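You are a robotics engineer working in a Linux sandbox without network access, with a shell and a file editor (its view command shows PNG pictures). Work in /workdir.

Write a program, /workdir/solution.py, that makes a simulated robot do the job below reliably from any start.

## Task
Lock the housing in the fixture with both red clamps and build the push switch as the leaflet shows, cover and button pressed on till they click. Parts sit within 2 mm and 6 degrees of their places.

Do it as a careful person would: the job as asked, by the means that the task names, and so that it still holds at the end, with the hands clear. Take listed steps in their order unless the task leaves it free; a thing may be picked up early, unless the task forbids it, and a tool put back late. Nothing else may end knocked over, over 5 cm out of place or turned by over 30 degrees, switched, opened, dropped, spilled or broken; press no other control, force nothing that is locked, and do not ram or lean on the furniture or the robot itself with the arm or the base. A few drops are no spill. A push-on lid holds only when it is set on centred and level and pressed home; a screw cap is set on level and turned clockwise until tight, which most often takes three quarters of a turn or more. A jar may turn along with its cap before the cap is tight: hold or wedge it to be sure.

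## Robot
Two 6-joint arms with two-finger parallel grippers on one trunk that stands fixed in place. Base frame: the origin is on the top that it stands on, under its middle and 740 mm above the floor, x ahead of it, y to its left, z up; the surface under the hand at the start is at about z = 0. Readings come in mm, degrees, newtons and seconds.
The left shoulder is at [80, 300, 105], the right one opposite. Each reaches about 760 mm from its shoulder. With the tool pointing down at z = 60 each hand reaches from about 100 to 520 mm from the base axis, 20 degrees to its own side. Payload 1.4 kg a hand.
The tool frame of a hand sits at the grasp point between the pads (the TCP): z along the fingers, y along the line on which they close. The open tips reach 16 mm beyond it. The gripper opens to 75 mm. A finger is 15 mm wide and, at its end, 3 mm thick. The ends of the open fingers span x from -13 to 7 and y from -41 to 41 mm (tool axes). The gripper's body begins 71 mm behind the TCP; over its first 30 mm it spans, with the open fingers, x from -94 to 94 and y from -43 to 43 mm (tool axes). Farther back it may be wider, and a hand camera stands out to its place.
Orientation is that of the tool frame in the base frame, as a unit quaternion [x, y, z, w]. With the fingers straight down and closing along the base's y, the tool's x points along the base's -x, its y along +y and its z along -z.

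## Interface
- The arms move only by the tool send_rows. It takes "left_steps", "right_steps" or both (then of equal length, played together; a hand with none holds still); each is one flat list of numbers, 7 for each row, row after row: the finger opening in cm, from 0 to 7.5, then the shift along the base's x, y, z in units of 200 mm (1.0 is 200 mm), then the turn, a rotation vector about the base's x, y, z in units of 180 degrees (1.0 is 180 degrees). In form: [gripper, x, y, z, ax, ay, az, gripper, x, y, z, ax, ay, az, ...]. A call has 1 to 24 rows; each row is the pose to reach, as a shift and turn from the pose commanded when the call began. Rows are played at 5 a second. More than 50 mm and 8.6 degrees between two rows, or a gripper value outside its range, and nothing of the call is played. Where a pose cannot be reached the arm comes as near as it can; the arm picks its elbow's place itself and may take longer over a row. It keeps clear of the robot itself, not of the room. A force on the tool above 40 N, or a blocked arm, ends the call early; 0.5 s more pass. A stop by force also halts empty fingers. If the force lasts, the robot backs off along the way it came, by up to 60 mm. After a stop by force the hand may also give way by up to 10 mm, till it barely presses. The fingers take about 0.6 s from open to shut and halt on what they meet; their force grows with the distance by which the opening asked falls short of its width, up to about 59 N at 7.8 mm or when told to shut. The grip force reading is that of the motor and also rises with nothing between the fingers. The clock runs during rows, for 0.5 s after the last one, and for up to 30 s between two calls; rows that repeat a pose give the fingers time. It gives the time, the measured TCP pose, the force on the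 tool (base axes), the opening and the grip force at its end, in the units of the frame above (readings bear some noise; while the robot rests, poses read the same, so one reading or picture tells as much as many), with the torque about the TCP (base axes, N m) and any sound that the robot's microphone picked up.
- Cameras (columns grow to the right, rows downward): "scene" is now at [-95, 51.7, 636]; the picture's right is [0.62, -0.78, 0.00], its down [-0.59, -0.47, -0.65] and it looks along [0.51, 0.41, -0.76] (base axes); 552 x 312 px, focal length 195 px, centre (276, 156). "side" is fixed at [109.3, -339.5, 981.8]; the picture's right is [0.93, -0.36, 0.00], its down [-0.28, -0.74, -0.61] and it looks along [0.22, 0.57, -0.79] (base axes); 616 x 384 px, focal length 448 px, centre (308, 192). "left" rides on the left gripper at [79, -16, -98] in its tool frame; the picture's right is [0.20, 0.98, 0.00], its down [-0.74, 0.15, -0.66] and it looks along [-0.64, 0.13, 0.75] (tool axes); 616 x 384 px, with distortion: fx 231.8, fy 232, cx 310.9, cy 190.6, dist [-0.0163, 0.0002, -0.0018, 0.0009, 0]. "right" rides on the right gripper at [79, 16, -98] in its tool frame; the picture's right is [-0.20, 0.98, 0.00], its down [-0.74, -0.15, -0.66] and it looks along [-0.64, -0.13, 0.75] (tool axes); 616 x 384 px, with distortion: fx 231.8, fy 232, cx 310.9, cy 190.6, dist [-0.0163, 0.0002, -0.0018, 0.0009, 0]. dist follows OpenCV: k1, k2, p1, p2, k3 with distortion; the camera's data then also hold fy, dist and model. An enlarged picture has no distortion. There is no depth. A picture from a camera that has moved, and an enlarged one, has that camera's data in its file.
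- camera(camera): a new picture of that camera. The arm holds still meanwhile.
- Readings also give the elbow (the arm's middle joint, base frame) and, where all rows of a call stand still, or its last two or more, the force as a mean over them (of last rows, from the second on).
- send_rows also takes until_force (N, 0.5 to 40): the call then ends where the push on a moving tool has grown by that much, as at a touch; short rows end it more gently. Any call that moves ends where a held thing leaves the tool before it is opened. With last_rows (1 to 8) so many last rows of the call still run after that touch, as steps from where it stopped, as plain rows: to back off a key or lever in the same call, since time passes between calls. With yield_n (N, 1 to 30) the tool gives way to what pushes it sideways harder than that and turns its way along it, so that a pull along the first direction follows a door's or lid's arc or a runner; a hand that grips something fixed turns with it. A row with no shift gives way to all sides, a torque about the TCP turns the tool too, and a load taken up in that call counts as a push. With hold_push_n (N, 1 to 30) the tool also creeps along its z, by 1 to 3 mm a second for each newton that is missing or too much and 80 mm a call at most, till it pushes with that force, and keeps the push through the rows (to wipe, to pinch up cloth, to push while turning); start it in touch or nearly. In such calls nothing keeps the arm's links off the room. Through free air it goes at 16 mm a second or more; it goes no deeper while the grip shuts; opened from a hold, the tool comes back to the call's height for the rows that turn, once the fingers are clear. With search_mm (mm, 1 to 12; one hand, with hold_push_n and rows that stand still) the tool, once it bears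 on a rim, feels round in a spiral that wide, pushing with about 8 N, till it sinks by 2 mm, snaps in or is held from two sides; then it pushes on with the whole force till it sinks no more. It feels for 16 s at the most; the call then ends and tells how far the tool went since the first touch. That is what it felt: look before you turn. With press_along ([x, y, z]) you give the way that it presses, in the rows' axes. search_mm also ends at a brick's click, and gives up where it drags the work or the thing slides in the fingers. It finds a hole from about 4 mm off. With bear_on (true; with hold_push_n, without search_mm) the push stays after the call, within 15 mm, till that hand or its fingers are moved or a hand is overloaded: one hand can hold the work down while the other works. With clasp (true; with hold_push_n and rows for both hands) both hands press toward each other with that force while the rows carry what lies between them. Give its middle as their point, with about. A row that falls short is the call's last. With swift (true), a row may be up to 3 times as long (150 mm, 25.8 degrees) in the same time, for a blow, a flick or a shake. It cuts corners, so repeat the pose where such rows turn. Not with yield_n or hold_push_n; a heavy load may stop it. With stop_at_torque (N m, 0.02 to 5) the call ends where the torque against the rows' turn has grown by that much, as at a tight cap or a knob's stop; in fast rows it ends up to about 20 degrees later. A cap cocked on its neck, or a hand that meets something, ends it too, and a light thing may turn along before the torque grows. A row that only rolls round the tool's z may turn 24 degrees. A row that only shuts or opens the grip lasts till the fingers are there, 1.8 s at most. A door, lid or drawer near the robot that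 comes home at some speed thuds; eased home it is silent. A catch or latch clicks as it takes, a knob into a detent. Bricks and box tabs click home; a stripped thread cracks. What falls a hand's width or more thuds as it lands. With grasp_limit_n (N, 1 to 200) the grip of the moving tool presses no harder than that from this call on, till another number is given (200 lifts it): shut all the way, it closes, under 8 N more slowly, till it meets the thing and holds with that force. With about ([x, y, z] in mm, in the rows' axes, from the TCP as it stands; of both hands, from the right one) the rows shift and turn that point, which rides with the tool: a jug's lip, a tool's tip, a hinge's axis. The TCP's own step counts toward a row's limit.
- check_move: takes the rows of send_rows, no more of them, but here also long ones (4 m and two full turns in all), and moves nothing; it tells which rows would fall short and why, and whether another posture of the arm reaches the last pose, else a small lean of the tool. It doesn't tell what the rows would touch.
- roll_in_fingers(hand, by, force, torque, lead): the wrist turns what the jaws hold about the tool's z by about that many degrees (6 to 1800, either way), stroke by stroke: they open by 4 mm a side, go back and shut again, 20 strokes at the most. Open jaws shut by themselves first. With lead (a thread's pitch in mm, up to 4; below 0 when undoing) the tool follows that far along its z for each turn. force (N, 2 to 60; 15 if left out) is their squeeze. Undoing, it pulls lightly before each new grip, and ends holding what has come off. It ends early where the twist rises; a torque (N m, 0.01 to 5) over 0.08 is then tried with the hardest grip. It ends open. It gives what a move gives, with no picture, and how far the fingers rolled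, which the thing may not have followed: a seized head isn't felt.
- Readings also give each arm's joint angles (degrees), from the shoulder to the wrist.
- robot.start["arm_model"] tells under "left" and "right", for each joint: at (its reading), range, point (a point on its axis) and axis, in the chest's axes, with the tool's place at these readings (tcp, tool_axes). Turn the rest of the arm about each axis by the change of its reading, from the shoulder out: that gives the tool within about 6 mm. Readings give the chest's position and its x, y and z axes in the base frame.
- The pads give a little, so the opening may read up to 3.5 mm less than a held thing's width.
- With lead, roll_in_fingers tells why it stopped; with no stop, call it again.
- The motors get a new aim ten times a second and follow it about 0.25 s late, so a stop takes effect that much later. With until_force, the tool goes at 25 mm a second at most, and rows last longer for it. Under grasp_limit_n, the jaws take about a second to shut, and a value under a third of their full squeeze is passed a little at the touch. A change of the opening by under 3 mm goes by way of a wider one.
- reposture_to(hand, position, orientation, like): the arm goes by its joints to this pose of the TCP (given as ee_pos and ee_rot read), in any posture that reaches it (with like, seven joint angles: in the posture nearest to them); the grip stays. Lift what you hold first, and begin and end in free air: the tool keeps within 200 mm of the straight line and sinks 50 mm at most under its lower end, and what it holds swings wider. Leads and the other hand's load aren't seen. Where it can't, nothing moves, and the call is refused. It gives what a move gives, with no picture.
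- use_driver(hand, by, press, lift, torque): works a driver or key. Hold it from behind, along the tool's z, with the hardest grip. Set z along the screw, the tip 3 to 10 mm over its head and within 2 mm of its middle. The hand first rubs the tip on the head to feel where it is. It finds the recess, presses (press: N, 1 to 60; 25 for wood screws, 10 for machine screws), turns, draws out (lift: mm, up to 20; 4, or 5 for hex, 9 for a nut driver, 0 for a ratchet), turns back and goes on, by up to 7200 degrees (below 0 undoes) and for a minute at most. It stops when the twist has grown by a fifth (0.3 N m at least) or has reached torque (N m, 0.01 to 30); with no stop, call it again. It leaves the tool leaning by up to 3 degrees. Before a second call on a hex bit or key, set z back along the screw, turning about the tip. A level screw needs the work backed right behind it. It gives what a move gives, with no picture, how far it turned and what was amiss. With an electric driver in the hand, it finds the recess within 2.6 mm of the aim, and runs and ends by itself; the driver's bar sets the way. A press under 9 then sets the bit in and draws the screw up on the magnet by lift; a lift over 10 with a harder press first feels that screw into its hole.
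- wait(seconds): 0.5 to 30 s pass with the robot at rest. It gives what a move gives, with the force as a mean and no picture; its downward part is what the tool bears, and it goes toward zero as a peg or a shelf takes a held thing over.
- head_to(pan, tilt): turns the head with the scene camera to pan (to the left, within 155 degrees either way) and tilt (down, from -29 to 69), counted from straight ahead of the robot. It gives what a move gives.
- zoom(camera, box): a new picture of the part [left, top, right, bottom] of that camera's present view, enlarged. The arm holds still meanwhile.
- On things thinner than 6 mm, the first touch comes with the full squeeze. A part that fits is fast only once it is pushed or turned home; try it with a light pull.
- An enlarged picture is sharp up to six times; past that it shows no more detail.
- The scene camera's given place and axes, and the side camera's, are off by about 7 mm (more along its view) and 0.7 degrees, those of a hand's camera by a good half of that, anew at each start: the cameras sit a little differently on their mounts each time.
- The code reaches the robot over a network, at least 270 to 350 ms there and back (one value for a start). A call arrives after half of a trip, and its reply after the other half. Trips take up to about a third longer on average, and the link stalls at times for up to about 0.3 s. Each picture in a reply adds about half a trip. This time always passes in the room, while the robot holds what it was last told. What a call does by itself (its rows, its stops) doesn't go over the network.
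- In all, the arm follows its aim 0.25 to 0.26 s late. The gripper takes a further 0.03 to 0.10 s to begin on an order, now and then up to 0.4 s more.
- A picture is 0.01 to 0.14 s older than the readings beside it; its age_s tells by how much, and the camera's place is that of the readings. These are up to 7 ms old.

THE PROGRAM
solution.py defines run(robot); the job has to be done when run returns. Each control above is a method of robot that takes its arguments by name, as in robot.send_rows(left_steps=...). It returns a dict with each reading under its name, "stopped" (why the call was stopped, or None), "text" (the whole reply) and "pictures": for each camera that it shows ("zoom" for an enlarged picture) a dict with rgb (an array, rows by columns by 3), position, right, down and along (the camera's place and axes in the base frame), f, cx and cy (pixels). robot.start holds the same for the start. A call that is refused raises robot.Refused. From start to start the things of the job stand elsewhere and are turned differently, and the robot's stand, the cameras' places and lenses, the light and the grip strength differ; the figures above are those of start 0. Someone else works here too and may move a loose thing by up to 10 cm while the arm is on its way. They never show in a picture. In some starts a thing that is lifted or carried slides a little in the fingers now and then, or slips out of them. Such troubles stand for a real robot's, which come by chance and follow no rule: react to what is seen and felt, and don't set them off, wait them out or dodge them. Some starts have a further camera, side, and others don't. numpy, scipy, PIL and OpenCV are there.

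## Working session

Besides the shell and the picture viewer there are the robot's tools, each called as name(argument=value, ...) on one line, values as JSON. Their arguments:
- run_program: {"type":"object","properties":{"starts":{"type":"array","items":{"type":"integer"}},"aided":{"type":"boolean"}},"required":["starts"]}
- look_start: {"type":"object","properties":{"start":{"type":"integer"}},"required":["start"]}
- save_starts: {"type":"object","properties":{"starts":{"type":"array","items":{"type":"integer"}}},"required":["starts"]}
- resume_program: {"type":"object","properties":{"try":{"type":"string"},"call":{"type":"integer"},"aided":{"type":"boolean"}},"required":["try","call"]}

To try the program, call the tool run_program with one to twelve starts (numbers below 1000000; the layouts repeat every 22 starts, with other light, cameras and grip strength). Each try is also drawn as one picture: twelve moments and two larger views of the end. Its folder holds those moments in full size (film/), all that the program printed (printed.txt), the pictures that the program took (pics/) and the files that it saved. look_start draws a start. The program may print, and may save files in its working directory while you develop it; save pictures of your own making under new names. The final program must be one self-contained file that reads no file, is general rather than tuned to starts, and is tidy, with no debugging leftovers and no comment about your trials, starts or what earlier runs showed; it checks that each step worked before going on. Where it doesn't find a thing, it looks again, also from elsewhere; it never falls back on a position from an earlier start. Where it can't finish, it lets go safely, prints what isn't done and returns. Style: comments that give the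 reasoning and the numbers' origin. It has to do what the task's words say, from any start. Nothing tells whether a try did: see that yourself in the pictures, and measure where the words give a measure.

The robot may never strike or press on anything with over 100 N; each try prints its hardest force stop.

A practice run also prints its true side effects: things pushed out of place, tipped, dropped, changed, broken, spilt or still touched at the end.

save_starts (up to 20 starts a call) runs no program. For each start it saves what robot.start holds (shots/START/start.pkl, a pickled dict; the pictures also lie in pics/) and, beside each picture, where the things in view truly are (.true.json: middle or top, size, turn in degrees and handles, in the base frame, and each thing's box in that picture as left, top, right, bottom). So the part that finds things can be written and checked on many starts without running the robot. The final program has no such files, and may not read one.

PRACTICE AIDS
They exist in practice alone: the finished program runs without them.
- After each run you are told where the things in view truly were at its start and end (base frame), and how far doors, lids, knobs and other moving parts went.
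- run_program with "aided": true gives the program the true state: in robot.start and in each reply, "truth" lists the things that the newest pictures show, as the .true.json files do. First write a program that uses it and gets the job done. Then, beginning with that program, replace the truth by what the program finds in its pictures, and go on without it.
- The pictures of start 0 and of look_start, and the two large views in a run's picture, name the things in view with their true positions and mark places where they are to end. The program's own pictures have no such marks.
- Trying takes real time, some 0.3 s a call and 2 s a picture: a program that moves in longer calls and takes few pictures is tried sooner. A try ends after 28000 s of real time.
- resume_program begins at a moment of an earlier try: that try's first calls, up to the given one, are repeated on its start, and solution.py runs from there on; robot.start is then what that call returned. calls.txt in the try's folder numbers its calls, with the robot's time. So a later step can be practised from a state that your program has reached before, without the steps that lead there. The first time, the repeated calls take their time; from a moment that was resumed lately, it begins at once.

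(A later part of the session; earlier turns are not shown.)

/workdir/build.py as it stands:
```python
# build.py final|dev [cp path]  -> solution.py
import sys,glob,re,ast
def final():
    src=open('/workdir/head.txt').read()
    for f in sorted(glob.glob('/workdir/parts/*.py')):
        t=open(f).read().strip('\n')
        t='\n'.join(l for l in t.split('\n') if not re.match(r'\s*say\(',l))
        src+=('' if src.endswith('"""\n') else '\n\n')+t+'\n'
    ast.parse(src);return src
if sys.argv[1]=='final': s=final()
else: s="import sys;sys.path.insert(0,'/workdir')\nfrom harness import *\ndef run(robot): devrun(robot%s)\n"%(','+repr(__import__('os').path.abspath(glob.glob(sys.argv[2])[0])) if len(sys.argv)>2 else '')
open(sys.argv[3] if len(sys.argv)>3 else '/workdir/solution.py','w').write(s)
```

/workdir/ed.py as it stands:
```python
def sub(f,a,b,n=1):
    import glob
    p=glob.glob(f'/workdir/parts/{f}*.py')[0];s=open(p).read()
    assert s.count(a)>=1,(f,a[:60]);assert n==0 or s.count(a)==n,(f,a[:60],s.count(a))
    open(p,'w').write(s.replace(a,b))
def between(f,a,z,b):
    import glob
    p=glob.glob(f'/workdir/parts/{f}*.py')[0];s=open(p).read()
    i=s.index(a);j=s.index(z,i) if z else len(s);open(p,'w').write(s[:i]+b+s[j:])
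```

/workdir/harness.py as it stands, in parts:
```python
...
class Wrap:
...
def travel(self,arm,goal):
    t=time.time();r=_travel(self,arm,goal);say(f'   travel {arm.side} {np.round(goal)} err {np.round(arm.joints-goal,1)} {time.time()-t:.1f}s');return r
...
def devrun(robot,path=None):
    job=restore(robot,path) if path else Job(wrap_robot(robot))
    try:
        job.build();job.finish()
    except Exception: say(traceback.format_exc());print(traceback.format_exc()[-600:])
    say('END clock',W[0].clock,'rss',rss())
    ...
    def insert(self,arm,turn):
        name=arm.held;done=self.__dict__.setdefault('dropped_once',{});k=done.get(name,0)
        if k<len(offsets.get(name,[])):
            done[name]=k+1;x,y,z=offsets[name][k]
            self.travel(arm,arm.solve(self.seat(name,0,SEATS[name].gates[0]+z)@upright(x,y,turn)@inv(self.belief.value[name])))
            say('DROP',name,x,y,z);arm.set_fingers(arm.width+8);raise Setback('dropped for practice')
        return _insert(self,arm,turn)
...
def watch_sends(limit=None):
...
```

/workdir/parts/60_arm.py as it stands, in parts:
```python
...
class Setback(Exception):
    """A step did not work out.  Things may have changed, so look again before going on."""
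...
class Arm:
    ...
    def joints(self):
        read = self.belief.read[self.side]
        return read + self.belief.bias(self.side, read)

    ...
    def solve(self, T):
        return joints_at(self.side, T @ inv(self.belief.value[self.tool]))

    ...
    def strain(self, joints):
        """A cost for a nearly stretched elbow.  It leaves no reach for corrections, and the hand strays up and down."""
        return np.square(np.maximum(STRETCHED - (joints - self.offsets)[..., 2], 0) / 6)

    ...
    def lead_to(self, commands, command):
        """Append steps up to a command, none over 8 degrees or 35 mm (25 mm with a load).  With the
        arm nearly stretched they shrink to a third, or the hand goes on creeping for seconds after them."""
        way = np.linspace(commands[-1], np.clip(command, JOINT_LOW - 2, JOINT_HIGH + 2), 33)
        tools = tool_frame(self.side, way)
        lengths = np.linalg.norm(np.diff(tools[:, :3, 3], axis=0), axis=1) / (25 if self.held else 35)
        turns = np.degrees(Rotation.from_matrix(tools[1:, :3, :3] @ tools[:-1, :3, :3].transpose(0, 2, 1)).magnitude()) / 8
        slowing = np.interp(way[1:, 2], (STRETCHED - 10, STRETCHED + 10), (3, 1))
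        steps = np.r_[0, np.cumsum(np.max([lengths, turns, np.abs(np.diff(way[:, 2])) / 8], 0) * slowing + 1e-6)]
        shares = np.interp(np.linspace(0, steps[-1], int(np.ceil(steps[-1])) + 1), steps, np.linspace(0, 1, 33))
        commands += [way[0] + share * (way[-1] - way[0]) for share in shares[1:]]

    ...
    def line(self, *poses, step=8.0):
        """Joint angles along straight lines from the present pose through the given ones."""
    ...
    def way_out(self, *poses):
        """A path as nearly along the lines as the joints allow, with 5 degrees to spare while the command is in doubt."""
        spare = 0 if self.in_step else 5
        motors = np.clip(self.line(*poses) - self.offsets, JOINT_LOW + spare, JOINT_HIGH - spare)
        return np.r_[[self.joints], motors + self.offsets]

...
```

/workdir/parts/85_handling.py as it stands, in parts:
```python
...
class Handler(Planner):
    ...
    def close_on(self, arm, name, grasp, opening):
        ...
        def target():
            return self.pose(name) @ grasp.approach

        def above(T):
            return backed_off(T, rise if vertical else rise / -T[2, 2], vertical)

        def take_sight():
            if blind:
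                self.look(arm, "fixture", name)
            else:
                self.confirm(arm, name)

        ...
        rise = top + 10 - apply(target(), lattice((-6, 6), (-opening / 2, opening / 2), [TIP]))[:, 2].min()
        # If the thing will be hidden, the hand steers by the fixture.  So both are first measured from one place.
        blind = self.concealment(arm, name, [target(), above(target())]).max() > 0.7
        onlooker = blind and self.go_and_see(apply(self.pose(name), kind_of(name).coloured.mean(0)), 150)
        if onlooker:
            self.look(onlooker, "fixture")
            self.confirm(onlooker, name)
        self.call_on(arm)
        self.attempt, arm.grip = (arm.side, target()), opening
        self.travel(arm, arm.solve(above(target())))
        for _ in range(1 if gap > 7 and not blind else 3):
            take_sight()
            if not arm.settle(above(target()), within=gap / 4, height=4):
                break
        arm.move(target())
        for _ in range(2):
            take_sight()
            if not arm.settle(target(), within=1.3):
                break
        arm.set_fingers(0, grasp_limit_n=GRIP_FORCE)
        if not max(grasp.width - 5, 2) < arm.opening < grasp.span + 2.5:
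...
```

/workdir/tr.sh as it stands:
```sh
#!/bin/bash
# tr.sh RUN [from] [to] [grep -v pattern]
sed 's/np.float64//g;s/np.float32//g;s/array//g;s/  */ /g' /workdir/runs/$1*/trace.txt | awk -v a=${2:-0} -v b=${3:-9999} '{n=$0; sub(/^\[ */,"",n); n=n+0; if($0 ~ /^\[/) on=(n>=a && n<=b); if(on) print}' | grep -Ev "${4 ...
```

```bash
cd /workdir && W=230 ./tr.sh 062_start165 141 175 NOTHING; ls runs/062_start165/fits runs/061_start165/fits | head -60
```

```text
[141] ADVANCE orange terminal clock 292.4
[141] choice orange terminal 11.3 ('left', '(-0.0 -5.7 32.3 | -110.4 110.4 29.6)', '(0.0 0.0 0.0 | 0.0 0.0 0.0)', (42.0))
[141] route left [ 17. 61. -59. -18. 26. 55.] 2 0.1s
[141] follow [ 16.5 42.3 -32.8 -29.9 2.2 -84.1] -> [ 16.2 38.4 -39.2 -19.6 2.3 -83.8] [ 17.3 60.6 -59.1 -18. 25.7 55.3]
[144] send 54 cmd [ 17.2 60.9 -59.7 -20.5 25.9 54.1] err [-0.3 1.1 -0.6 0.6 -0.9 -0.6] mm [-0. -5.6 -8.2] F [9.4 2.5 2.5]
[145] fit orange terminal sup 0.71 mer 0.69 L1475 f957 off (4.8 4.4 2.3 | 0.4 -0.3 0.3) sig 4.5 1.1 0.1s
[146] send 4 cmd [ 17.2 59.1 -59.7 -22.3 25.9 54.1] err [-0.3 2.1 -0.3 0.8 -0.9 -0.7] mm [ -2.2 -6.1 -19.3] F [10.7 2.9 -0.1]
[147] send 3 cmd [ 17.2 58.2 -59.7 -22.3 25.9 54.1] err [-0.3 1.9 -1.3 0.4 -0.9 -0.7] mm [ 2.7 -4.6 -12.3] F [ 0.6 0.1 -1.4]
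[148] send 6 cmd [ 17.2 61.7 -59.7 -20.6 25.9 54.1] err [-0.3 -1.7 2.2 -1.2 -0.7 -0.6] mm [ 0.8 -4.7 5.2] F [-8.5 -2.3 -1. ]
[149] send 6 cmd [ 17.2 58. -59.7 -23.9 25.9 54.1] err [-0.3 1.7 0. 0.6 -0.8 -0.6] mm [ -1.6 -5.4 -17.8] F [ 0.2 0.5 -3.1]
[150] send 3 cmd [ 17.2 58. -59.7 -21.4 25.9 54.1] err [-0.3 1.6 0.2 -0.9 -0.7 -0.6] mm [ 3.3 -3.6 -15.7] F [7.6 1.7 0.1]
[150] settle (-13.3 -6.5 -10.9 | 1.6 -1.5 -1.3) -> (1.6 1.8 3.4 | -1.2 0.8 0.5) in 5
[150] follow [ 17.3 60.6 -60. -19. 25.5 55.2] -> [ 17.9 62.8 -61.7 -18.9 25.3 54.6] [ 18.2 64. -62.9 -18.7 25.3 54.4] [ 18.5 65.4 -64.4 -18.3 25.2 54.1]
[151] send 13 cmd [ 18.4 65.6 -64.8 -20.9 24.2 52. ] err [-0.3 -0.5 -0.9 0.3 0.5 0.6] mm [ 3.2 -1.1 9.5] F [-9.5 -4. -1.9]
[152] fit orange terminal sup 0.69 mer 0.65 L1648 f971 off (4.1 3.1 0.2 | 0.1 0.2 -0.1) sig 2.7 0.7 0.1s
[153] send 3 cmd [ 18.4 65.9 -64.8 -23.2 24.2 52. ] err [-0.3 -0.4 1.9 -0.9 0.5 0.5] mm [-1. -2.2 -5.4] F [ 4.2 -0.1 0.4]
[154] send 5 cmd [ 18.4 63. -64.8 -22.3 24.2 52. ] err [-0.3 1.2 -1.2 0.7 0.4 0.4] mm [ 0.7 -1.9 -5.8] F [-8.6 -2.7 -2.8]
[155] send 6 cmd [ 18.4 66.5 -64.8 -20.6 24.2 52. ] err [-0.3 -1.1 -0.2 -0.4 0.4 0.4] mm [ 4. -0.3 11.9] F [-6. -3.2 0.3]
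[156] send 5 cmd [ 18.4 64. -64.8 -22.3 24.2 52. ] err [-0.3 0.5 -0.3 0.1 0.4 0.4] mm [ 0.6 -1.7 -3.6] F [-8.4 -3.3 -3.3]
[157] send 4 cmd [ 18.4 66.1 -64.8 -21.2 24.2 52. ] err [-0.3 -0.1 -0.1 0.7 0.4 0.4] mm [-1.4 -2. 1.4] F [-0.8 -0.3 0.3]
[158] send 4 cmd [ 18.4 64. -64.8 -22.4 24.2 52. ] err [-0.3 1.7 -0.7 1.2 0.4 0.4] mm [ -3.4 -2.8 -13. ] F [-2.4 -1.6 -2.2]
[159] send 3 cmd [ 18.4 63.7 -64.8 -22.4 24.2 52. ] err [-0.3 1.5 -1.1 1.2 0.4 0.4] mm [-2. -2.4 -9.3] F [-9.3 -3.7 -3.3]
[160] send 5 cmd [ 18.4 66.5 -64.8 -22.4 24.2 52. ] err [-0.2 -0.8 1.5 -0.7 0.4 0.3] mm [-0.3 -1.4 0.4] F [5.8 1.5 2. ]
[161] send 5 cmd [ 18.4 63.2 -64.8 -22.4 24.2 52. ] err [-0.3 1.4 0.7 -0.2 0.4 0.4] mm [ -1.5 -2.1 -16.2] F [ 8.5 2.3 -0.3]
[161] settle (-1.4 -3.2 3.2 | -0.3 -0.1 0.4) -> (1.2 1.9 0.1 | -1.0 0.5 0.6) in 9
[162] fit orange terminal sup 0.65 mer 0.64 L1681 f968 off (1.4 1.1 1.9 | 0.2 -0.2 -0.1) sig 2.5 0.7 0.1s
[162] settle (-0.6 0.3 -0.6 | -0.9 0.2 0.6) -> (-0.6 0.3 -0.6 | -0.9 0.2 0.6) in 0
[163] send 3 cmd [ 18.4 63.2 -64.8 -22.4 24.2 52. ] err [-0.2 1.4 0.6 0.4 0.4 0.3] mm [ -3.7 -2.2 -16.4] F [ 2.7 0.7 -1.6]
[163] closed 20.8 22.0 22.0
[163] follow [ 18.6 65.6 -64.9 -18.8 24.8 53.9] -> [ 18.3 66.9 -68. -14.9 24.9 54.2] [ 17.9 67.4 -68. -12.7 25. 54.6] [ 17.6 68.5 -68. -9.9 25.2 55. ]
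[164] TEXT send_rows stopped in row 11 (left hand): the force on the tool passed its limit at 40 N (the readings are from after the stop); the commanded pose is now the measured one stopped in row 11 (left hand): the force on the 
[164] SETBACK the left arm reports: stopped in row 11 (left hand): the force on the tool passed its limit at 40 N (the readings are from after the stop); the commanded pose is now the measured one 
[165] TEXT send_rows stopped in row 2 (left hand): the force on the tool passed its limit at 40 N (the readings are from after the stop); the commanded pose is now the measured one stopped in row 2 (left hand): the force on the to
[165] SETBACK the left arm reports: stopped in row 2 (left hand): the force on the tool passed its limit at 40 N (the readings are from after the stop); the commanded pose is now the measured one 
[166] send 3 cmd [ 17.1 65.5 -65. -17.6 26.8 53.7] err [-0. -0.3 -0.7 -0.8 0. 0. ] mm [5.8 1.6 7.6] F [9.6 2. 1.9]
[166] follow [ 17.8 66.3 -66.4 -15.1 27. 55.3] -> [ 17.5 57.7 -53. -19.6 27.1 55.6] [ 17.5 55.6 -50.2 -20.3 27.1 55.7] [ 17.4 53.6 -47.8 -20.8 27.2 55.8]
[167] send 17 cmd [ 16.2 51.2 -46.6 -24.6 27.2 54.9] err [ 0.2 0.9 -1.8 0.1 -0.4 -0.4] mm [4.3 2.1 1.5] F [12. 3.6 1.8]
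[167] ADVANCE orange terminal clock 348.7
[167] deliver orange terminal 2.198953687986018 inf False
[168] route left [ -6. 0. 12. -36. -18. -35.] 2 1.3s
[168] follow [ 17.2 53.2 -48.2 -21.4 27. 56.1] -> [ -5.7 1. 2.4 -27.3 -17.6 -35.2] [ -5.7 0.1 12.4 -36.4 -17.6 -35.2]
[169] send 22 cmd [ -6.6 -2.4 13.6 -40.4 -18.6 -37. ] err [ 0.3 1. -0.7 1. 0.5 0.5] mm [-0.2 3. -3.1] F [6.2 0. 3.7]
[170] fit fixture sup 0.63 mer 0.63 L2598 f442 off (0.5 -0.4 0.7 | 0.2 -0.2 -0.1) sig 4.0 0.9 0.2s
[170] fit housing sup 0.48 mer 0.45 L3009 f442 off (-0.0 -0.1 0.6 | 0.5 -0.1 -0.1) sig 0.6 0.3 0.0s
[170] fit orange terminal sup 0.64 mer 0.64 L716 f442 off (0.1 -1.3 1.1 | -0.5 0.1 -0.1) sig 1.8 2.7 0.1s
[170] follow [ -5.6 -0.2 12.1 -36. -17.4 -34.9] -> [ -5.1 -0.8 15.3 -39.1 -18.1 -35.4] [ -4.6 -1.2 18.4 -42.2 -18.8 -36. ]
runs/061_start165/fits:
023.jpg
025.jpg
027.jpg
029.jpg
050.jpg
054.jpg
056.jpg
061.jpg
063.jpg
067.jpg
073.jpg
075.jpg
077.jpg
081.jpg
083.jpg
086.jpg
089.jpg
096.jpg
098.jpg
101.jpg
103.jpg
110.jpg
112.jpg
114.jpg
116.jpg
120.jpg
123.jpg
125.jpg
127.jpg
131.jpg
134.jpg
136.jpg
145.jpg
150.jpg
156.jpg
173.jpg
179.jpg
181.jpg
184.jpg
187.jpg
189.jpg
191.jpg
194.jpg
198.jpg
200.jpg
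204.jpg
206.jpg
213.jpg
218.jpg
220.jpg
233.jpg
247.jpg
249.jpg
255.jpg
258.jpg
260.jpg
264.jpg
266.jpg
269.jpg
```

View /workdir/runs/062_start165/film.png

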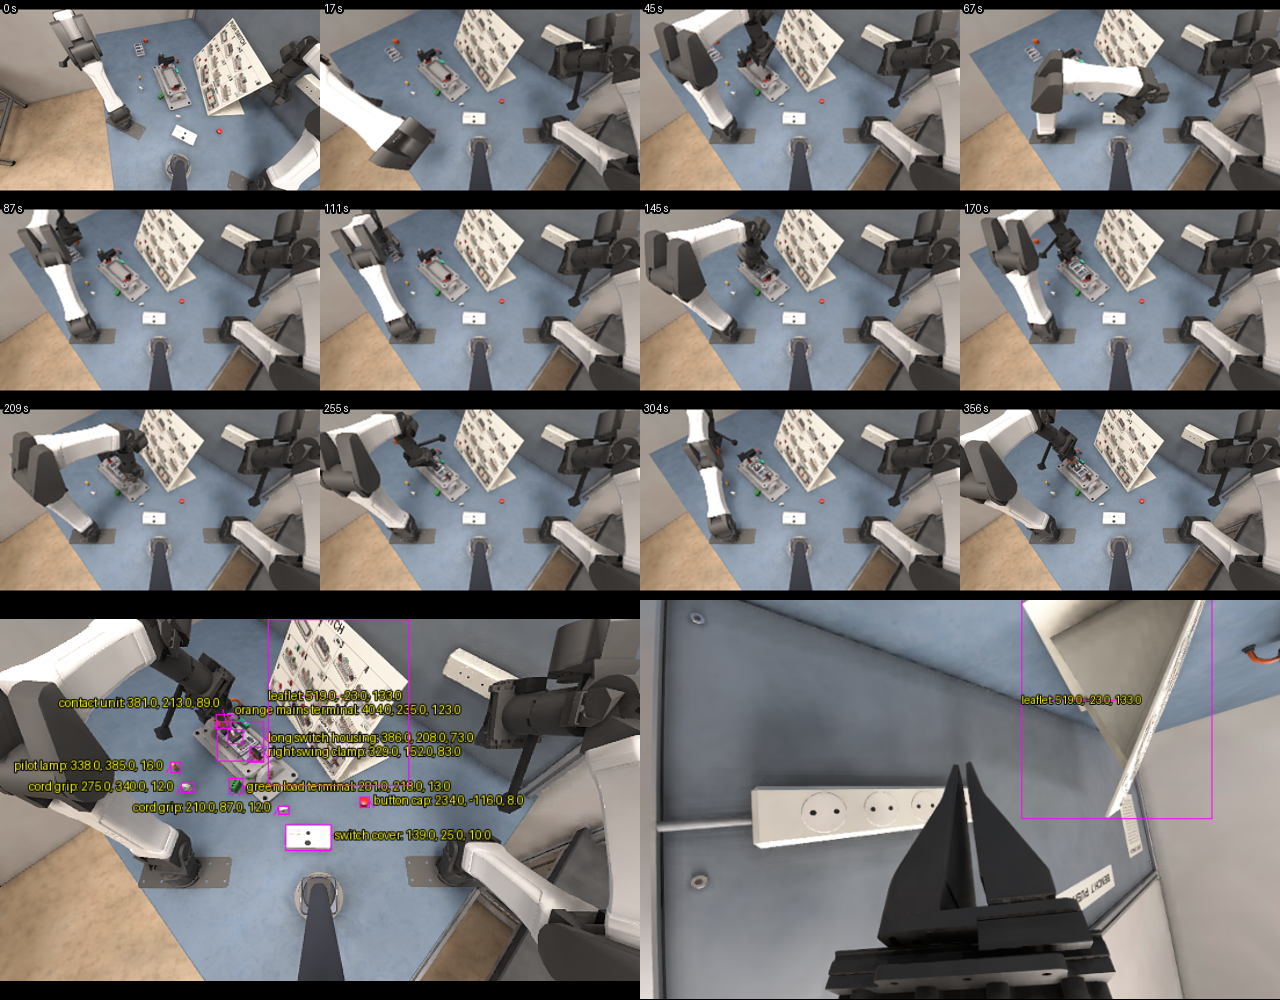

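```bash
cd /workdir && sed -n 1,90p parts/25_body.py; grep -n "STRETCHED" parts/*.py
```

```text
# ======================================================================================
# The robot's build.  Lengths are those of robot.start["arm_model"]; joints count from the upright
# upper arm, the level forearm and the hand that points straight down.
# ======================================================================================

SIDES = {"left": 1, "right": -1}
OTHER = {"left": "right", "right": "left"}
UPPER_ARM, FOREARM, WRIST = 264.0, (245.0, 60.0), 74.0
TOOL_OFFSET = np.array([44.0, 0.0, 166.3])          # from the wrist to the TCP, in tool axes
DOWN = np.diag([-1.0, 1.0, -1.0])
JOINT_AXES = (2, 1, 1, 1, 0, 2)
# The ranges less 2 degrees; shoulder and elbow also keep the arm well away from its singular postures.
JOINT_LOW = np.array([-148, -52, -67, -178, -88, -118.0])
JOINT_HIGH = np.array([148, 118, 85, -2, 88, 118.0])
STRETCHED = -45                                     # from this elbow angle on, only 18 mm of reach are left
FOLDED = np.array([0, -44, 22, -22, 0, 0.0])        # the hand is then 220 mm up, close to its shoulder
TIP = 15.4                                          # the fingertips lie this far beyond the TCP
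FULL_OPENING = 75.0


def shoulder(side):
    return np.array([60.0, 300.0 * SIDES[side], 105.0])


def reach_of(points):
    """Level distance from the nearer shoulder."""
    return np.min([np.linalg.norm((points - shoulder(side))[..., :2], axis=-1) for side in SIDES], 0)


def link_frames(side, joints):
    """Frames of the six links and of the tool, for one set of joint angles or an array of them."""
    angles = np.radians(np.asarray(joints, float))
    origins = (shoulder(side), (20, 0, 0), (0, 0, UPPER_ARM), (FOREARM[0], 0, FOREARM[1]), (0, 0, -WRIST), (0, 0, 0))
    frames, T = [], np.eye(4)
    for j, (axis, origin) in enumerate(zip(JOINT_AXES, origins)):
        a, b = (axis + 1) % 3, (axis + 2) % 3
        step = np.tile(pose(None, origin), angles.shape[:-1] + (1, 1))
        step[..., a, a] = step[..., b, b] = np.cos(angles[..., j])
        step[..., b, a] = np.sin(angles[..., j])
        step[..., a, b] = -step[..., b, a]
        T = T @ step
        frames.append(T)
    return frames + [T @ pose(DOWN, DOWN @ TOOL_OFFSET)]


def tool_frame(side, joints):
    return link_frames(side, joints)[-1]


def joints_at(side, T):
    """Joint angles (elbow up) for one tool pose or an array of them.  Where it is too far, the arm
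    is stretched toward it, which puts the elbow beyond its range."""
    R = T[..., :3, :3]
    w = T[..., :3, 3] - R @ TOOL_OFFSET - shoulder(side)
    heading = np.arctan2(w[..., 1], w[..., 0])
    c, s = np.cos(heading)[..., None], np.sin(heading)[..., None]
    M = R @ DOWN
    ahead, aside = c * M[..., 0, :] + s * M[..., 1, :], c * M[..., 1, :] - s * M[..., 0, :]
    pitch = np.arctan2(ahead[..., 2], M[..., 2, 2])
    r = np.hypot(w[..., 0], w[..., 1]) + WRIST * np.sin(pitch) - 20
    z = w[..., 2] + WRIST * np.cos(pitch)
    fore = np.hypot(*FOREARM)
    span = np.clip(np.hypot(r, z), 20, UPPER_ARM + fore - 1e-6)
    lean = np.pi / 2 - np.arctan2(z, r) - np.arccos((span ** 2 + UPPER_ARM ** 2 - fore ** 2) / (2 * span * UPPER_ARM))
    elbow = (np.pi / 2 + np.arctan2(FOREARM[1], FOREARM[0])
             - np.arccos((UPPER_ARM ** 2 + fore ** 2 - span ** 2) / (2 * UPPER_ARM * fore)))
    return np.degrees(np.stack([heading, lean, elbow, pitch - lean - elbow, np.arcsin(np.clip(-aside[..., 2], -1, 1)),
                                np.arctan2(aside[..., 0], aside[..., 1])], -1))


def joint_room(joints):
    """Degrees left to the nearest end of a joint."""
    return np.minimum(joints - JOINT_LOW, JOINT_HIGH - joints).min(-1)


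# Cross-sections of a finger as (z, x of its back edge, thickness); its straight edge lies at x = 6.
FINGER = ((TIP, -6, 2.8), (-10, -26, 7.3), (-22, -42, 12.5), (-52, -95, 27))


def finger_section(section, opening, finger):
    z, back, thickness = section
    return [(x, finger * (opening / 2 + t), z) for x in (6, back) for t in (0, thickness)]


def finger_solids(opening):
    return [hull(finger_section(a, opening, finger) + finger_section(b, opening, finger))
            for finger in (-1, 1) for a, b in zip(FINGER, FINGER[1:])]


def finger_shape(opening):
parts/25_body.py:15:STRETCHED = -45                                     # from this elbow angle on, only 18 mm of reach are left
parts/60_arm.py:62:        return np.square(np.maximum(STRETCHED - (joints - self.offsets)[..., 2], 0) / 6)
parts/60_arm.py:130:        slowing = np.interp(way[1:, 2], (STRETCHED - 10, STRETCHED + 10), (3, 1))
parts/60_arm.py:148:        restless = min(command[2] for command in commands[-15:]) < STRETCHED
```

```bash
cd /workdir && cat parts/70_cell.py
```

```text
# ======================================================================================
# The work cell: what stands where, and how to move and look among it
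# ======================================================================================

PARTS = {"housing": "housing", "contact unit": "contact unit", "orange terminal": "orange terminal",
         "green terminal": "green terminal", "first cord grip": "cord grip", "second cord grip": "cord grip",
         "lamp": "lamp", "cover": "cover", "button": "button"}
CLAMPS = {"left clamp": -1, "right clamp": 1}
FIT_FLOOR = spread(0.15, 0.15, 0.15, 0.15, 0.15, 0.15)      # the shapes are not more exact than this
LEAST_EDGES = 60                                            # pixels; a thing that shows less counts as hidden
TRAVEL_ROOM, TALLEST_PART = 15.0, 40.0

# A seat lies in the frame of its base.  On the way down the part's foot passes the gates, where it
# first has to be in line with something.  The depth is how far down the fingers may take hold; at an
# opening of span both fingertips fit on its top, to press it.
Seat = namedtuple("Seat", "base x y z gates depth span snaps", defaults=[False])
SEATS = {
    "housing": Seat("fixture", 0, 0, NEST_FLOOR, (NEST_TOP,), 8.5, 34),
    "contact unit": Seat("housing", 0, -7, 7, (HOUSING_TOP,), 9, 15),
    "orange terminal": Seat("housing", -34, -7, 7, (HOUSING_TOP,), 9, 0),
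    "green terminal": Seat("housing", 34, -7, 7, (HOUSING_TOP,), 9, 0),
    "first cord grip": Seat("housing", -34, 17, 7, (HOUSING_TOP,), 8, 0),
    "second cord grip": Seat("housing", 34, 17, 7, (HOUSING_TOP,), 8, 0),
    "lamp": Seat("housing", 0, 17, 7, (HOUSING_TOP,), 12, 0),
    "cover": Seat("housing", 0, 0, 17, (28, HOUSING_TOP), 13, 40, snaps=True),
    "button": Seat("housing", 0, -7, 39.5, (46,), 10, 0, snaps=True),
}


def kind_of(name):
    return KINDS["clamp" if name in CLAMPS else PARTS.get(name, name)]


def fit_floor(view, name, T):
    """The error of a fit that no number of edges removes.  Most of it lies along the line of sight:
    distance shows only in a thing's size, and blur moves a whole outline by up to half a pixel."""
    sight = apply(inv(T), view.eye)
    error = np.r_[sight, 0, 0, 0] * (0.05 + 0.5 * norm(sight) / view.f) / kind_of(name).radius
    return FIT_FLOOR * (100 if name == "leaflet" else 1) + np.outer(error, error)


def gaps(points, radii, solids):
    """For each set of balls, its least distance (at most 30 mm) from the bodies."""
    room, low, high = np.full(len(points), 30.0), points.min(1) - 80, points.max(1) + 80
    for solid in solids:
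        near = ((solid.corners.max(0) > low) & (solid.corners.min(0) < high)).all(1)
        if near.any():
            room[near] = np.minimum(room[near], (solid.distance(points[near]) - radii).min(1))
    return room


class Cell:
    def __init__(self, robot):
        self.robot, self.belief = robot, Belief()
        self.arms = {side: Arm(robot, side, self.belief) for side in SIDES}
        self.known, self.swatches = set(), {}
        self.random = np.random.default_rng(1)

    def pose(self, name):
        return self.belief.pose(name)

    def seat(self, name, turn=0.0, z=None):
        seat = SEATS[name]
        return self.pose(seat.base) @ upright(seat.x, seat.y, turn, seat.z if z is None else z)

    # ---- What stands in the way ---------------------------------------------------------

    def solids(self, but=()):
        """All bodies that are known, except the named things and arms, as they hide things."""
        solids = list(STAND)
        for name in sorted(self.known - set(but)):
            T = self.pose(name)
            solids += [solid.moved(T) for solid in kind_of(name).shape.solids]
        for side, arm in self.arms.items():
            if side not in but:
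                solids += arm_solids(side, arm.joints, arm.opening, arm.mount)
        return solids

    def obstacles(self, arm, but=None):
        """What an arm has to keep clear of.  The other arm will be parked by then; it gets 25 mm more
        room, since the errors of both add up."""
        other = self.arms[OTHER[arm.side]]
        parked = arm_solids(other.side, other.parked, FULL_OPENING, other.mount)
        return self.solids((*SIDES, arm.held, but)) + [solid.grown(25) for solid in parked]

    def wall(self):
        """The bench ends in a panel behind the leaflet.  Gives its normal and its distance."""
        if not {"fixture", "leaflet"} <= self.known:
            return np.array([1.0, 0, 0]), 1e4
        normal = self.pose("fixture")[:3, 1]
        return normal, (apply(self.pose("leaflet"), KINDS["leaflet"].corners) @ normal).max()

    def clearance(self, arm, joints, opening, solids, load=None, floor=0.0, daring=0.0):
        """Least distance (mm, at most 30) of the arm from anything, for each set of joint angles.
        The load is given as points in the tool frame; the robot's guards count less by the daring."""
        balls = hand_balls(opening, arm.mount)
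        if load is not None:
            balls = np.r_[balls, np.c_[load, np.zeros(len(load))]]
        frames = link_frames(arm.side, joints)
        points = np.concatenate([carried(frames[-1], balls), carried(frames[2], FOREARM_BALLS)], 1)
        radii, (normal, distance) = np.r_[balls[:, 3], FOREARM_BALLS[:, 3]], self.wall()
        room = (np.minimum(points[..., 2] - floor, distance - points @ normal) - radii).min(1)
        return np.min([room, gaps(points, radii, solids), arm.guard(joints, opening) + daring], 0)

    def load_points(self, name, T):
        """Points that stand for a thing at the pose T in the tool."""
        return apply(T, np.r_[kind_of(name).corners[::2], kind_of(name).sketch.samples[::4, :3]])

    def route(self, arm, goal):
        """The shortest free way to these joint angles through a few sampled postures, or None."""
        arm.get_in_step()
        solids = self.obstacles(arm)
        load = self.load_points(arm.held, self.belief.value[arm.held]) if arm.held else None
        ends = np.array([arm.joints, goal])

        def room(joints):
            """Room from the known bodies, from a layer that holds any unknown part, and from the robot's guards."""
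            opening = max(arm.opening, arm.grip)
            return np.c_[self.clearance(arm, joints, opening, solids, load, daring=100),
                         self.clearance(arm, joints, opening, [], load, TALLEST_PART, daring=100), arm.guard(joints, opening)]

        # The ends may lie close to things; more room is asked the farther the arm is from them.
        at_ends, weights = room(ends), np.array([7, 7, 6, 4, 4, 2.0])      # mm that the hand moves per degree

        def free(joints):
            away = np.linalg.norm((joints[:, None] - ends) * weights, axis=2)[..., None]
            asked = np.minimum(at_ends, 0.8 * at_ends) - 0.5 + 0.1 * away
            return (room(joints) >= np.minimum(TRAVEL_ROOM, asked.min(1))).all(1)

        def between(a, b):
            return np.linspace(a, b, 2 + int(norm((b - a) * weights) / 12))

        tools = tool_frame(arm.side, ends)
        raised = joints_at(arm.side, np.concatenate([shift(z=z) @ tools for z in (40, 90, 150)] + [tools @ shift(z=-60)]))
        nodes = np.r_[ends, raised, ends - (0, 8, 0, 0, 0, 0), [(end[0], *FOLDED[1:5], end[5]) for end in ends]]
        nodes = nodes[(np.arange(len(nodes)) < 2) | (arm.room(nodes) > 0)]
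        checked = {}
        for extra in (0, 40, 160):
            shares = self.random.dirichlet(np.full(len(nodes), 2 / len(nodes)), extra)
            mix = shares @ nodes + self.random.normal(0, 18, (extra, 6))
            mix = mix[arm.room(mix) > 0]
            nodes = np.r_[nodes, mix[free(mix)]] if len(mix) else nodes
            cost = np.linalg.norm((nodes[:, None] - nodes) * weights, axis=2) + 30 + 30 * arm.strain(nodes)
            for edge in (edge for edge, passable in checked.items() if not passable):
                cost[edge] = cost[edge[::-1]] = 0
            for _ in range(150):
                before = csgraph.dijkstra(cost, indices=1, return_predecessors=True)[1]
                route = [0]
                while route[-1] not in (1, -9999):
                    route.append(before[route[-1]])
                if route[-1] != 1:
                    break
                for edge in zip(route, route[1:]):
                    if edge not in checked:
                        checked[edge] = free(between(*nodes[list(edge)])).all()
                    if not checked[edge]:
                        cost[edge] = cost[edge[::-1]] = 0
                        break
                else:
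                    return nodes[route[1:]]
        return None

    def take(self, arm, route):
        """Follow a route.  If something unknown is in the way, go back to where that leg began."""
        way = np.r_[[arm.joints], route]
        try:
            arm.follow(route)
        except Blocked:
            legs = np.linspace(way[:-1], way[1:], 30)
            arm.follow([way[np.linalg.norm(legs - arm.joints, axis=2).min(0).argmin()]], touching=True)
            raise

    def travel(self, arm, goal):
        route = self.route(arm, goal)
        if route is None:
            raise Setback(f"no free way for the {arm.side} arm")
        self.take(arm, route)
        arm.get_in_step()

    def park(self, arm):
        if not arm.is_parked():
            self.travel(arm, arm.parked + arm.offsets)

    # ---- Looking ------------------------------------------------------------------------

    def occluders(self, view, but=()):
        """What can hide things in this view.  Of its own arm a hand camera sees only the fingers."""
        for arm in self.arms.values():
            if view.camera == arm.camera:
                hand = finger_solids(arm.opening) + [block((-98, 8), (-70, 70), (-90, -52))]
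                return self.solids((*but, arm.side)) + [solid.moved(arm.T) for solid in hand]
        return self.solids(but)

    def search(self, view, but=()):
        return Search(view, self.occluders(view, but), self.swatches.setdefault(view.camera, []))

    def calibrate_camera(self, arm):
        """Find how the hand camera truly sits, from where it sees the fingertips."""
        arm.set_fingers(30)
        view = arm.picture(apply(arm.T, lattice((-30, 12), (-35, 35), (-15, 22))))
        doubt = self.belief.doubt(arm.camera, arm.tool)
        starts = [arm.T @ shift(x, y) for x in (-5, 0, 5) for y in (-5, 0, 5)]
        fit = max((fit_shape([view], finger_shape(arm.opening), arm.T, doubt, start=T, capture=2.5) for T in starts),
                  key=merit_of)
        if fit.support > 0.6:
            self.belief.observe(arm.camera, arm.tool, fit.T, fit.information, fit.pull, FIT_FLOOR)
        return fit.support > 0.6

    def fit(self, view, name, expected=None):
        """Fit a thing near where it is expected, starting from several sides if that is in doubt."""
        kind, view.T = kind_of(name), self.pose(view.camera)
        expected = self.pose(name) if expected is None else expected
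        doubt, others = self.belief.doubt(view.camera, name) + FIT_FLOOR, self.occluders(view, [name])
        scale = np.r_[1, 1, 1, [np.radians(kind.radius)] * 3]
        variances, axes = np.linalg.eigh(doubt * scale * scale[:, None])
        sigmas = np.sqrt(variances[::-1][:3])
        starts = [expected] + [expected @ from_twist(k * sigma * axis / scale)
                               for sigma, axis in zip(sigmas, axes.T[::-1]) if sigma > 0.7 for k in (-1.5, 1.5)]
        if sigmas[0] > 2.5:
            search, turn = self.search(view, [name]), min(20, np.sqrt(doubt[5, 5])) * (kind.period > 0)
            trials = [search.slide(kind, expected @ upright(0, 0, k * turn), min(3.5 * sigmas[0], 60)) for k in (-2, -1, 0, 1, 2)]
            starts = [expected] + [T for _, T in sorted(trials, key=lambda trial: -trial[0])[:3]]
        capture = np.clip(sigmas[0], 1.0, kind.grain)
        best = max((fit_shape([view], kind.shape, expected, doubt, others, start, capture) for start in starts), key=merit_of)
        # Like edges lie side by side, and a poor fit may have caught on the wrong ones.
        # So it is started afresh from round about.
        for k, error in enumerate(self.random.multivariate_normal(np.zeros(6), doubt, 24, method="eigh")):
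            if best.merit < 0.55 and best.length > LEAST_EDGES and sigmas[0] > 0.7:
                start = best.T @ from_twist(error) if k % 2 else expected @ from_twist(1.5 * error)
                best = max(best, fit_shape([view], kind.shape, expected, doubt, others, start, kind.grain), key=merit_of)
        return best

    def measure(self, view, name):
        """Fit a thing and, if it is there, take that in."""
        fit = self.fit(view, name)
        there = fit.merit > (0.45 if name == "fixture" else 0.35) and fit.length > LEAST_EDGES
        if there:
            self.belief.observe(view.camera, name, fit.T, fit.information, fit.pull, fit_floor(view, name, fit.T))
        return there

    def picture(self, arm, *names):
        """A view that takes in the named things, with room for the doubt about them."""
        points = []
        for name in names:
            margin = 4 + 3 * np.sqrt(np.linalg.eigvalsh(self.belief.doubt(arm.camera, name)[:3, :3])[-1])
            corners = apply(self.pose(name), kind_of(name).corners)
            points += [corners + margin * offset for offset in np.r_[np.eye(3), -np.eye(3)]]
        return arm.picture(np.concatenate(points))

    def look(self, arm, *names):
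        """Take a picture and measure the things.  Gives whether each was where it was expected."""
        view = self.picture(arm, *names)
        return [self.measure(view, name) for name in names]

    def viewpoints(self, arm, target, distance, but=()):
        """Postures from which the hand camera sees a point, the best first.  It is then 22 degrees off
        the tool's axis, which is in the picture and clear of the fingers."""
        offset = target[:2] - shoulder(arm.side)[:2]
        heading, ray = np.degrees(np.arctan2(offset[1], offset[0])), rot_y(-22)[:, 2]
        poses, costs = [], []
        for roll, pitch, farther in product(range(-90, 91, 30), range(-80, 41, 15), (1, 1.25, 1.6, 2.1)):
            R = rot_z(heading) @ rot_y(pitch) @ rot_z(roll) @ DOWN
            poses.append(pose(R, target - R @ (arm.mount[:3, 3] + ray * distance * farther)))
            costs.append(3 * farther + np.square((np.degrees(np.arccos(-(R @ ray)[2])) - 22) / 20))
        poses, costs = np.array(poses), np.array(costs)
        joints = arm.solve(poses)
        normal, panel = self.wall()         # unknown things hang on it
        costs += arm.strain(joints) + np.linalg.norm(joints - arm.joints, axis=1) / 100
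        costs += 5 * (poses[:, :3, 3] @ normal > panel - 150)
        solids, blockers = self.obstacles(arm), self.solids((*SIDES, arm.held, *but))
        load = self.load_points(arm.held, self.belief.value[arm.held]) if arm.held else None
        usable = np.flatnonzero(arm.room(joints) > 2)
        usable = usable[self.clearance(arm, joints[usable], arm.opening, solids, load, 20) > TRAVEL_ROOM + 2]
        patch = target + lattice((-12, 12), (-12, 12), [0])
        for k in usable:
            costs[k] += 8 * hidden(patch, apply(poses[k], arm.mount[:3, 3]), blockers).mean()
        return joints[usable[np.argsort(costs[usable])]]
```

```bash
cd /workdir && cp -r parts parts_bak_ctx13 && python3 - <<'E'
from ed import *
sub('25','''    return np.minimum(joints - JOINT_LOW, JOINT_HIGH - joints).min(-1)
''','''    return np.minimum(joints - JOINT_LOW, JOINT_HIGH - joints).min(-1)


def within_range(joints, spare):
    """The nearest joint angles with so many degrees to spare.  An elbow that has to stay more bent would
    lower the hand by 7 mm a degree, so shoulder and wrist each take back half of that bend."""
    bend = np.maximum(JOINT_LOW[2] + spare - joints[..., 2:3], 0)
    return np.clip(joints + bend * (0, -0.5, 1, -0.5, 0, 0), JOINT_LOW + spare, JOINT_HIGH - spare)
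''')
sub('60','np.clip(command, JOINT_LOW - 2, JOINT_HIGH + 2)','within_range(command, -2)')
sub('60','''        spare = 0 if self.in_step else 5
        motors = np.clip(self.line(*poses) - self.offsets, JOINT_LOW + spare, JOINT_HIGH - spare)
''','''        motors = within_range(self.line(*poses) - self.offsets, 0 if self.in_step else 5)
''')
sub('85','''        self.attempt, arm.grip = (arm.side, target()), opening
        self.travel(arm, arm.solve(above(target())))
        for _ in range(1 if gap > 7 and not blind else 3):
            take_sight()
''','''        self.attempt, arm.grip, planned_strain = (arm.side, target()), opening, strain()
        self.travel(arm, arm.solve(above(target())))
        for _ in range(1 if gap > 7 and not blind else 3):
            take_sight()
            if strain() > planned_strain + 4:
                raise Setback(f"the {name} is farther off than it seemed")
''')
sub('85','''        def take_sight():
''','''        def strain():
            return arm.strain(arm.solve(np.array([target(), above(target())]))).max()

        def take_sight():
''')
E
cat > solution.py <<'E'
import sys;sys.path.insert(0,'/workdir')
from harness import *
def run(robot):
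    watch_sends(185)
    with suppress(SystemExit): devrun(robot,'/workdir/runs/061_start165/cp_141.pkl')
E
```

```text
(no output)
```

resume_program(try="061_start165", call=141)

```text
start 165: the program ran to its end; ended at 388 s after 44 calls; force stops 0; side effects: sw mains is still touched; picture: runs/063_start165/film.png
truly, at the start (base frame, mm): long switch housing middle [567.0, 532.0, 11.0], turned -137.0 degrees; orange mains terminal middle [670.0, 538.0, 13.0], turned -19.0 degrees; green load terminal middle [281.0, 218.0, 13.0], turned -111.0 degrees; contact unit middle [569.0, 361.0, 20.0], turned 8.0 degrees; cord grip middle [275.0, 340.0, 12.0], turned -107.0 degrees; cord grip middle [210.0, 87.0, 12.0], turned 98.0 degrees; pilot lamp middle [338.0, 385.0, 16.0], turned -138.0 degrees; switch cover middle [139.0, 25.0, 10.0], turned 88.0 degrees; button cap middle [234.0, -116.0, 8.0], turned -90.0 degrees; leaflet middle [519.0, -23.0, 133.0], turned -150.0 degrees; right swing clamp middle [324.0, 152.0, 83.0], turned to 0.0 degrees (shut 90.0, open 0.0); left swing clamp middle [442.0, 270.0, 83.0], turned to 0.0 degrees (shut 90.0, open 0.0)
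truly, at the end (base frame, mm): long switch housing middle [386.0, 208.0, 73.0], turned -135.0 degrees; orange mains terminal middle [403.0, 236.0, 115.0], turned -135.0 degrees; green load terminal middle [281.0, 218.0, 13.0], turned -111.0 degrees; contact unit middle [381.0, 213.0, 89.0], turned -135.0 degrees; cord grip middle [275.0, 340.0, 12.0], turned -107.0 degrees; cord grip middle [210.0, 87.0, 12.0], turned 98.0 degrees; pilot lamp middle [338.0, 385.0, 16.0], turned -138.0 degrees; switch cover middle [139.0, 25.0, 10.0], turned 88.0 degrees; button cap middle [234.0, -116.0, 8.0], turned -90.0 degrees; left swing clamp middle [442.0, 265.0, 83.0], turned to 90.0 degrees (shut 90.0, open 0.0); right swing clamp middle [329.0, 152.0, 83.0], turned to 90.0 degrees (shut 90.0, open 0.0); leaflet middle [519.0, -23.0, 133.0], turned -150.0 degrees
truly, parts that move: right swing clamp turns from 90 (shut) to 0 (open) degrees: 0 at the start, 0 to 90 on the way, 90 at the end; left swing clamp turns from 90 (shut) to 0 (open) degrees: 0 at the start, 0 to 90 on the way, 90 at the end
setback: the orange terminal is farther off than it seemed
```

```bash
cd /workdir && W=230 ./tr.sh 063_start165 141 195 " send | follow "
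```

```text
[141] ADVANCE orange terminal clock 292.4
[141] choice orange terminal 11.3 ('left', '(-0.0 -5.7 32.3 | -110.4 110.4 29.6)', '(0.0 0.0 0.0 | 0.0 0.0 0.0)', (42.0))
[141] route left [ 17. 61. -59. -18. 26. 55.] 2 0.1s
[145] fit orange terminal sup 0.80 mer 0.78 L1460 f957 off (3.9 3.8 0.9 | 0.4 -0.1 0.4) sig 4.5 1.1 0.1s
[145] SETBACK the orange terminal is farther off than it seemed 
[146] ADVANCE orange terminal clock 311.2
[146] choice orange terminal 11.4 ('left', '(-5.7 -0.0 32.3 | 0.0 150.0 0.0)', '(0.0 0.0 0.0 | 0.0 0.0 0.0)', (48.0))
[146] route left [ 27. 51. -40. -35. -19. -36.] 2 0.0s
[149] fit orange terminal sup 0.70 mer 0.70 L1817 f1066 off (-2.0 -0.6 -0.3 | -0.0 -0.1 -0.4) sig 3.8 1.0 0.1s
[150] settle (0.7 3.8 -2.0 | -0.3 -0.5 0.6) -> (-1.9 1.2 -3.3 | -0.2 -0.5 0.2) in 1
[152] fit orange terminal sup 0.68 mer 0.68 L2024 f1084 off (-0.6 -0.4 0.1 | 0.1 0.0 0.1) sig 1.7 0.5 0.1s
[158] settle (1.0 0.4 2.6 | -0.3 -0.1 0.1) -> (1.2 0.4 -1.9 | -0.4 -0.1 0.2) in 6
[159] fit orange terminal sup 0.68 mer 0.67 L2054 f1072 off (-0.1 -0.0 1.1 | -0.0 0.0 -0.0) sig 1.6 0.5 0.1s
[162] settle (0.8 0.5 -2.3 | -0.4 -0.1 0.2) -> (-0.5 0.9 -0.3 | -0.0 -0.4 0.2) in 3
[163] closed 27.7 29.0 29.0
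[165] fit orange terminal sup 0.53 mer 0.52 L1868 f1054 off (0.0 -0.0 1.4 | 0.1 1.6 0.4) sig 1.8 2.7 0.6s
[165] ADVANCE orange terminal clock 349.4
[165] deliver orange terminal inf 9.736689407345974 (480.0 420.0 0.0 | 0.0 0.0 -60.0)
[165] route left [ 25. 35. -16. -22. -31. -85.] 2 0.0s
[172] fit orange terminal sup 0.80 mer 0.80 L1438 f922 off (0.9 0.7 -0.0 | 0.1 -0.1 -0.2) sig 7.0 6.1 0.1s
[172] ADVANCE orange terminal clock 363.5
[172] choice orange terminal 1.1 ('left', '(-0.0 -0.0 31.4 | 180.0 -0.0 0.0)', '(0.0 0.0 0.0 | 0.0 0.0 0.0)', (48.0))
[172] route left [ 22. 37. -17. -19. 0. 98.] 2 0.1s
[175] fit orange terminal sup 0.65 mer 0.64 L1891 f1132 off (0.5 -0.7 -1.5 | 0.8 -0.5 -0.1) sig 4.2 1.1 0.1s
[176] settle (0.8 0.1 1.2 | 1.0 0.6 -0.1) -> (-0.8 1.2 -0.6 | 0.1 -0.2 -0.0) in 1
[178] fit orange terminal sup 0.80 mer 0.78 L2159 f1144 off (-1.1 -0.0 -0.4 | -0.2 0.8 0.2) sig 2.0 0.6 0.1s
[179] settle (-0.6 -1.2 -2.7 | -0.3 -0.7 -0.1) -> (-0.8 0.1 -0.0 | -0.5 -0.8 -0.1) in 1
[180] fit orange terminal sup 0.80 mer 0.80 L2259 f1208 off (0.3 0.1 0.6 | -0.0 0.1 0.0) sig 1.1 0.3 0.1s
[180] settle (-0.5 -0.8 -0.5 | -0.6 -0.8 -0.2) -> (-0.5 -0.8 -0.5 | -0.6 -0.8 -0.2) in 0
[181] closed 28.3 29.0 29.0
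[183] fit orange terminal sup 0.80 mer 0.79 L1943 f1164 off (-0.1 -0.4 1.0 | -1.2 0.0 0.1) sig 1.8 2.7 0.1s
[183] ADVANCE orange terminal clock 382.5
[183] deliver orange terminal 0.8078713777365758 inf False
[183] route left [ -4. 21. -14. -8. -0. 50.] 3 0.1s
[185] fit fixture sup 0.74 mer 0.74 L2109 f440 off (0.6 -1.2 -0.4 | -0.2 -0.0 -0.0) sig 3.6 0.9 0.2s
[185] fit housing sup 0.53 mer 0.51 L2351 f440 off (-0.1 0.1 -0.5 | 0.2 0.3 0.1) sig 0.6 0.3 0.0s
[185] fit orange terminal sup 0.78 mer 0.77 L734 f440 off (-0.1 0.1 0.4 | 0.3 0.8 0.3) sig 1.2 1.6 0.1s
```

```bash
cd /workdir && python3 build.py dev
```

```text
(no output)
```

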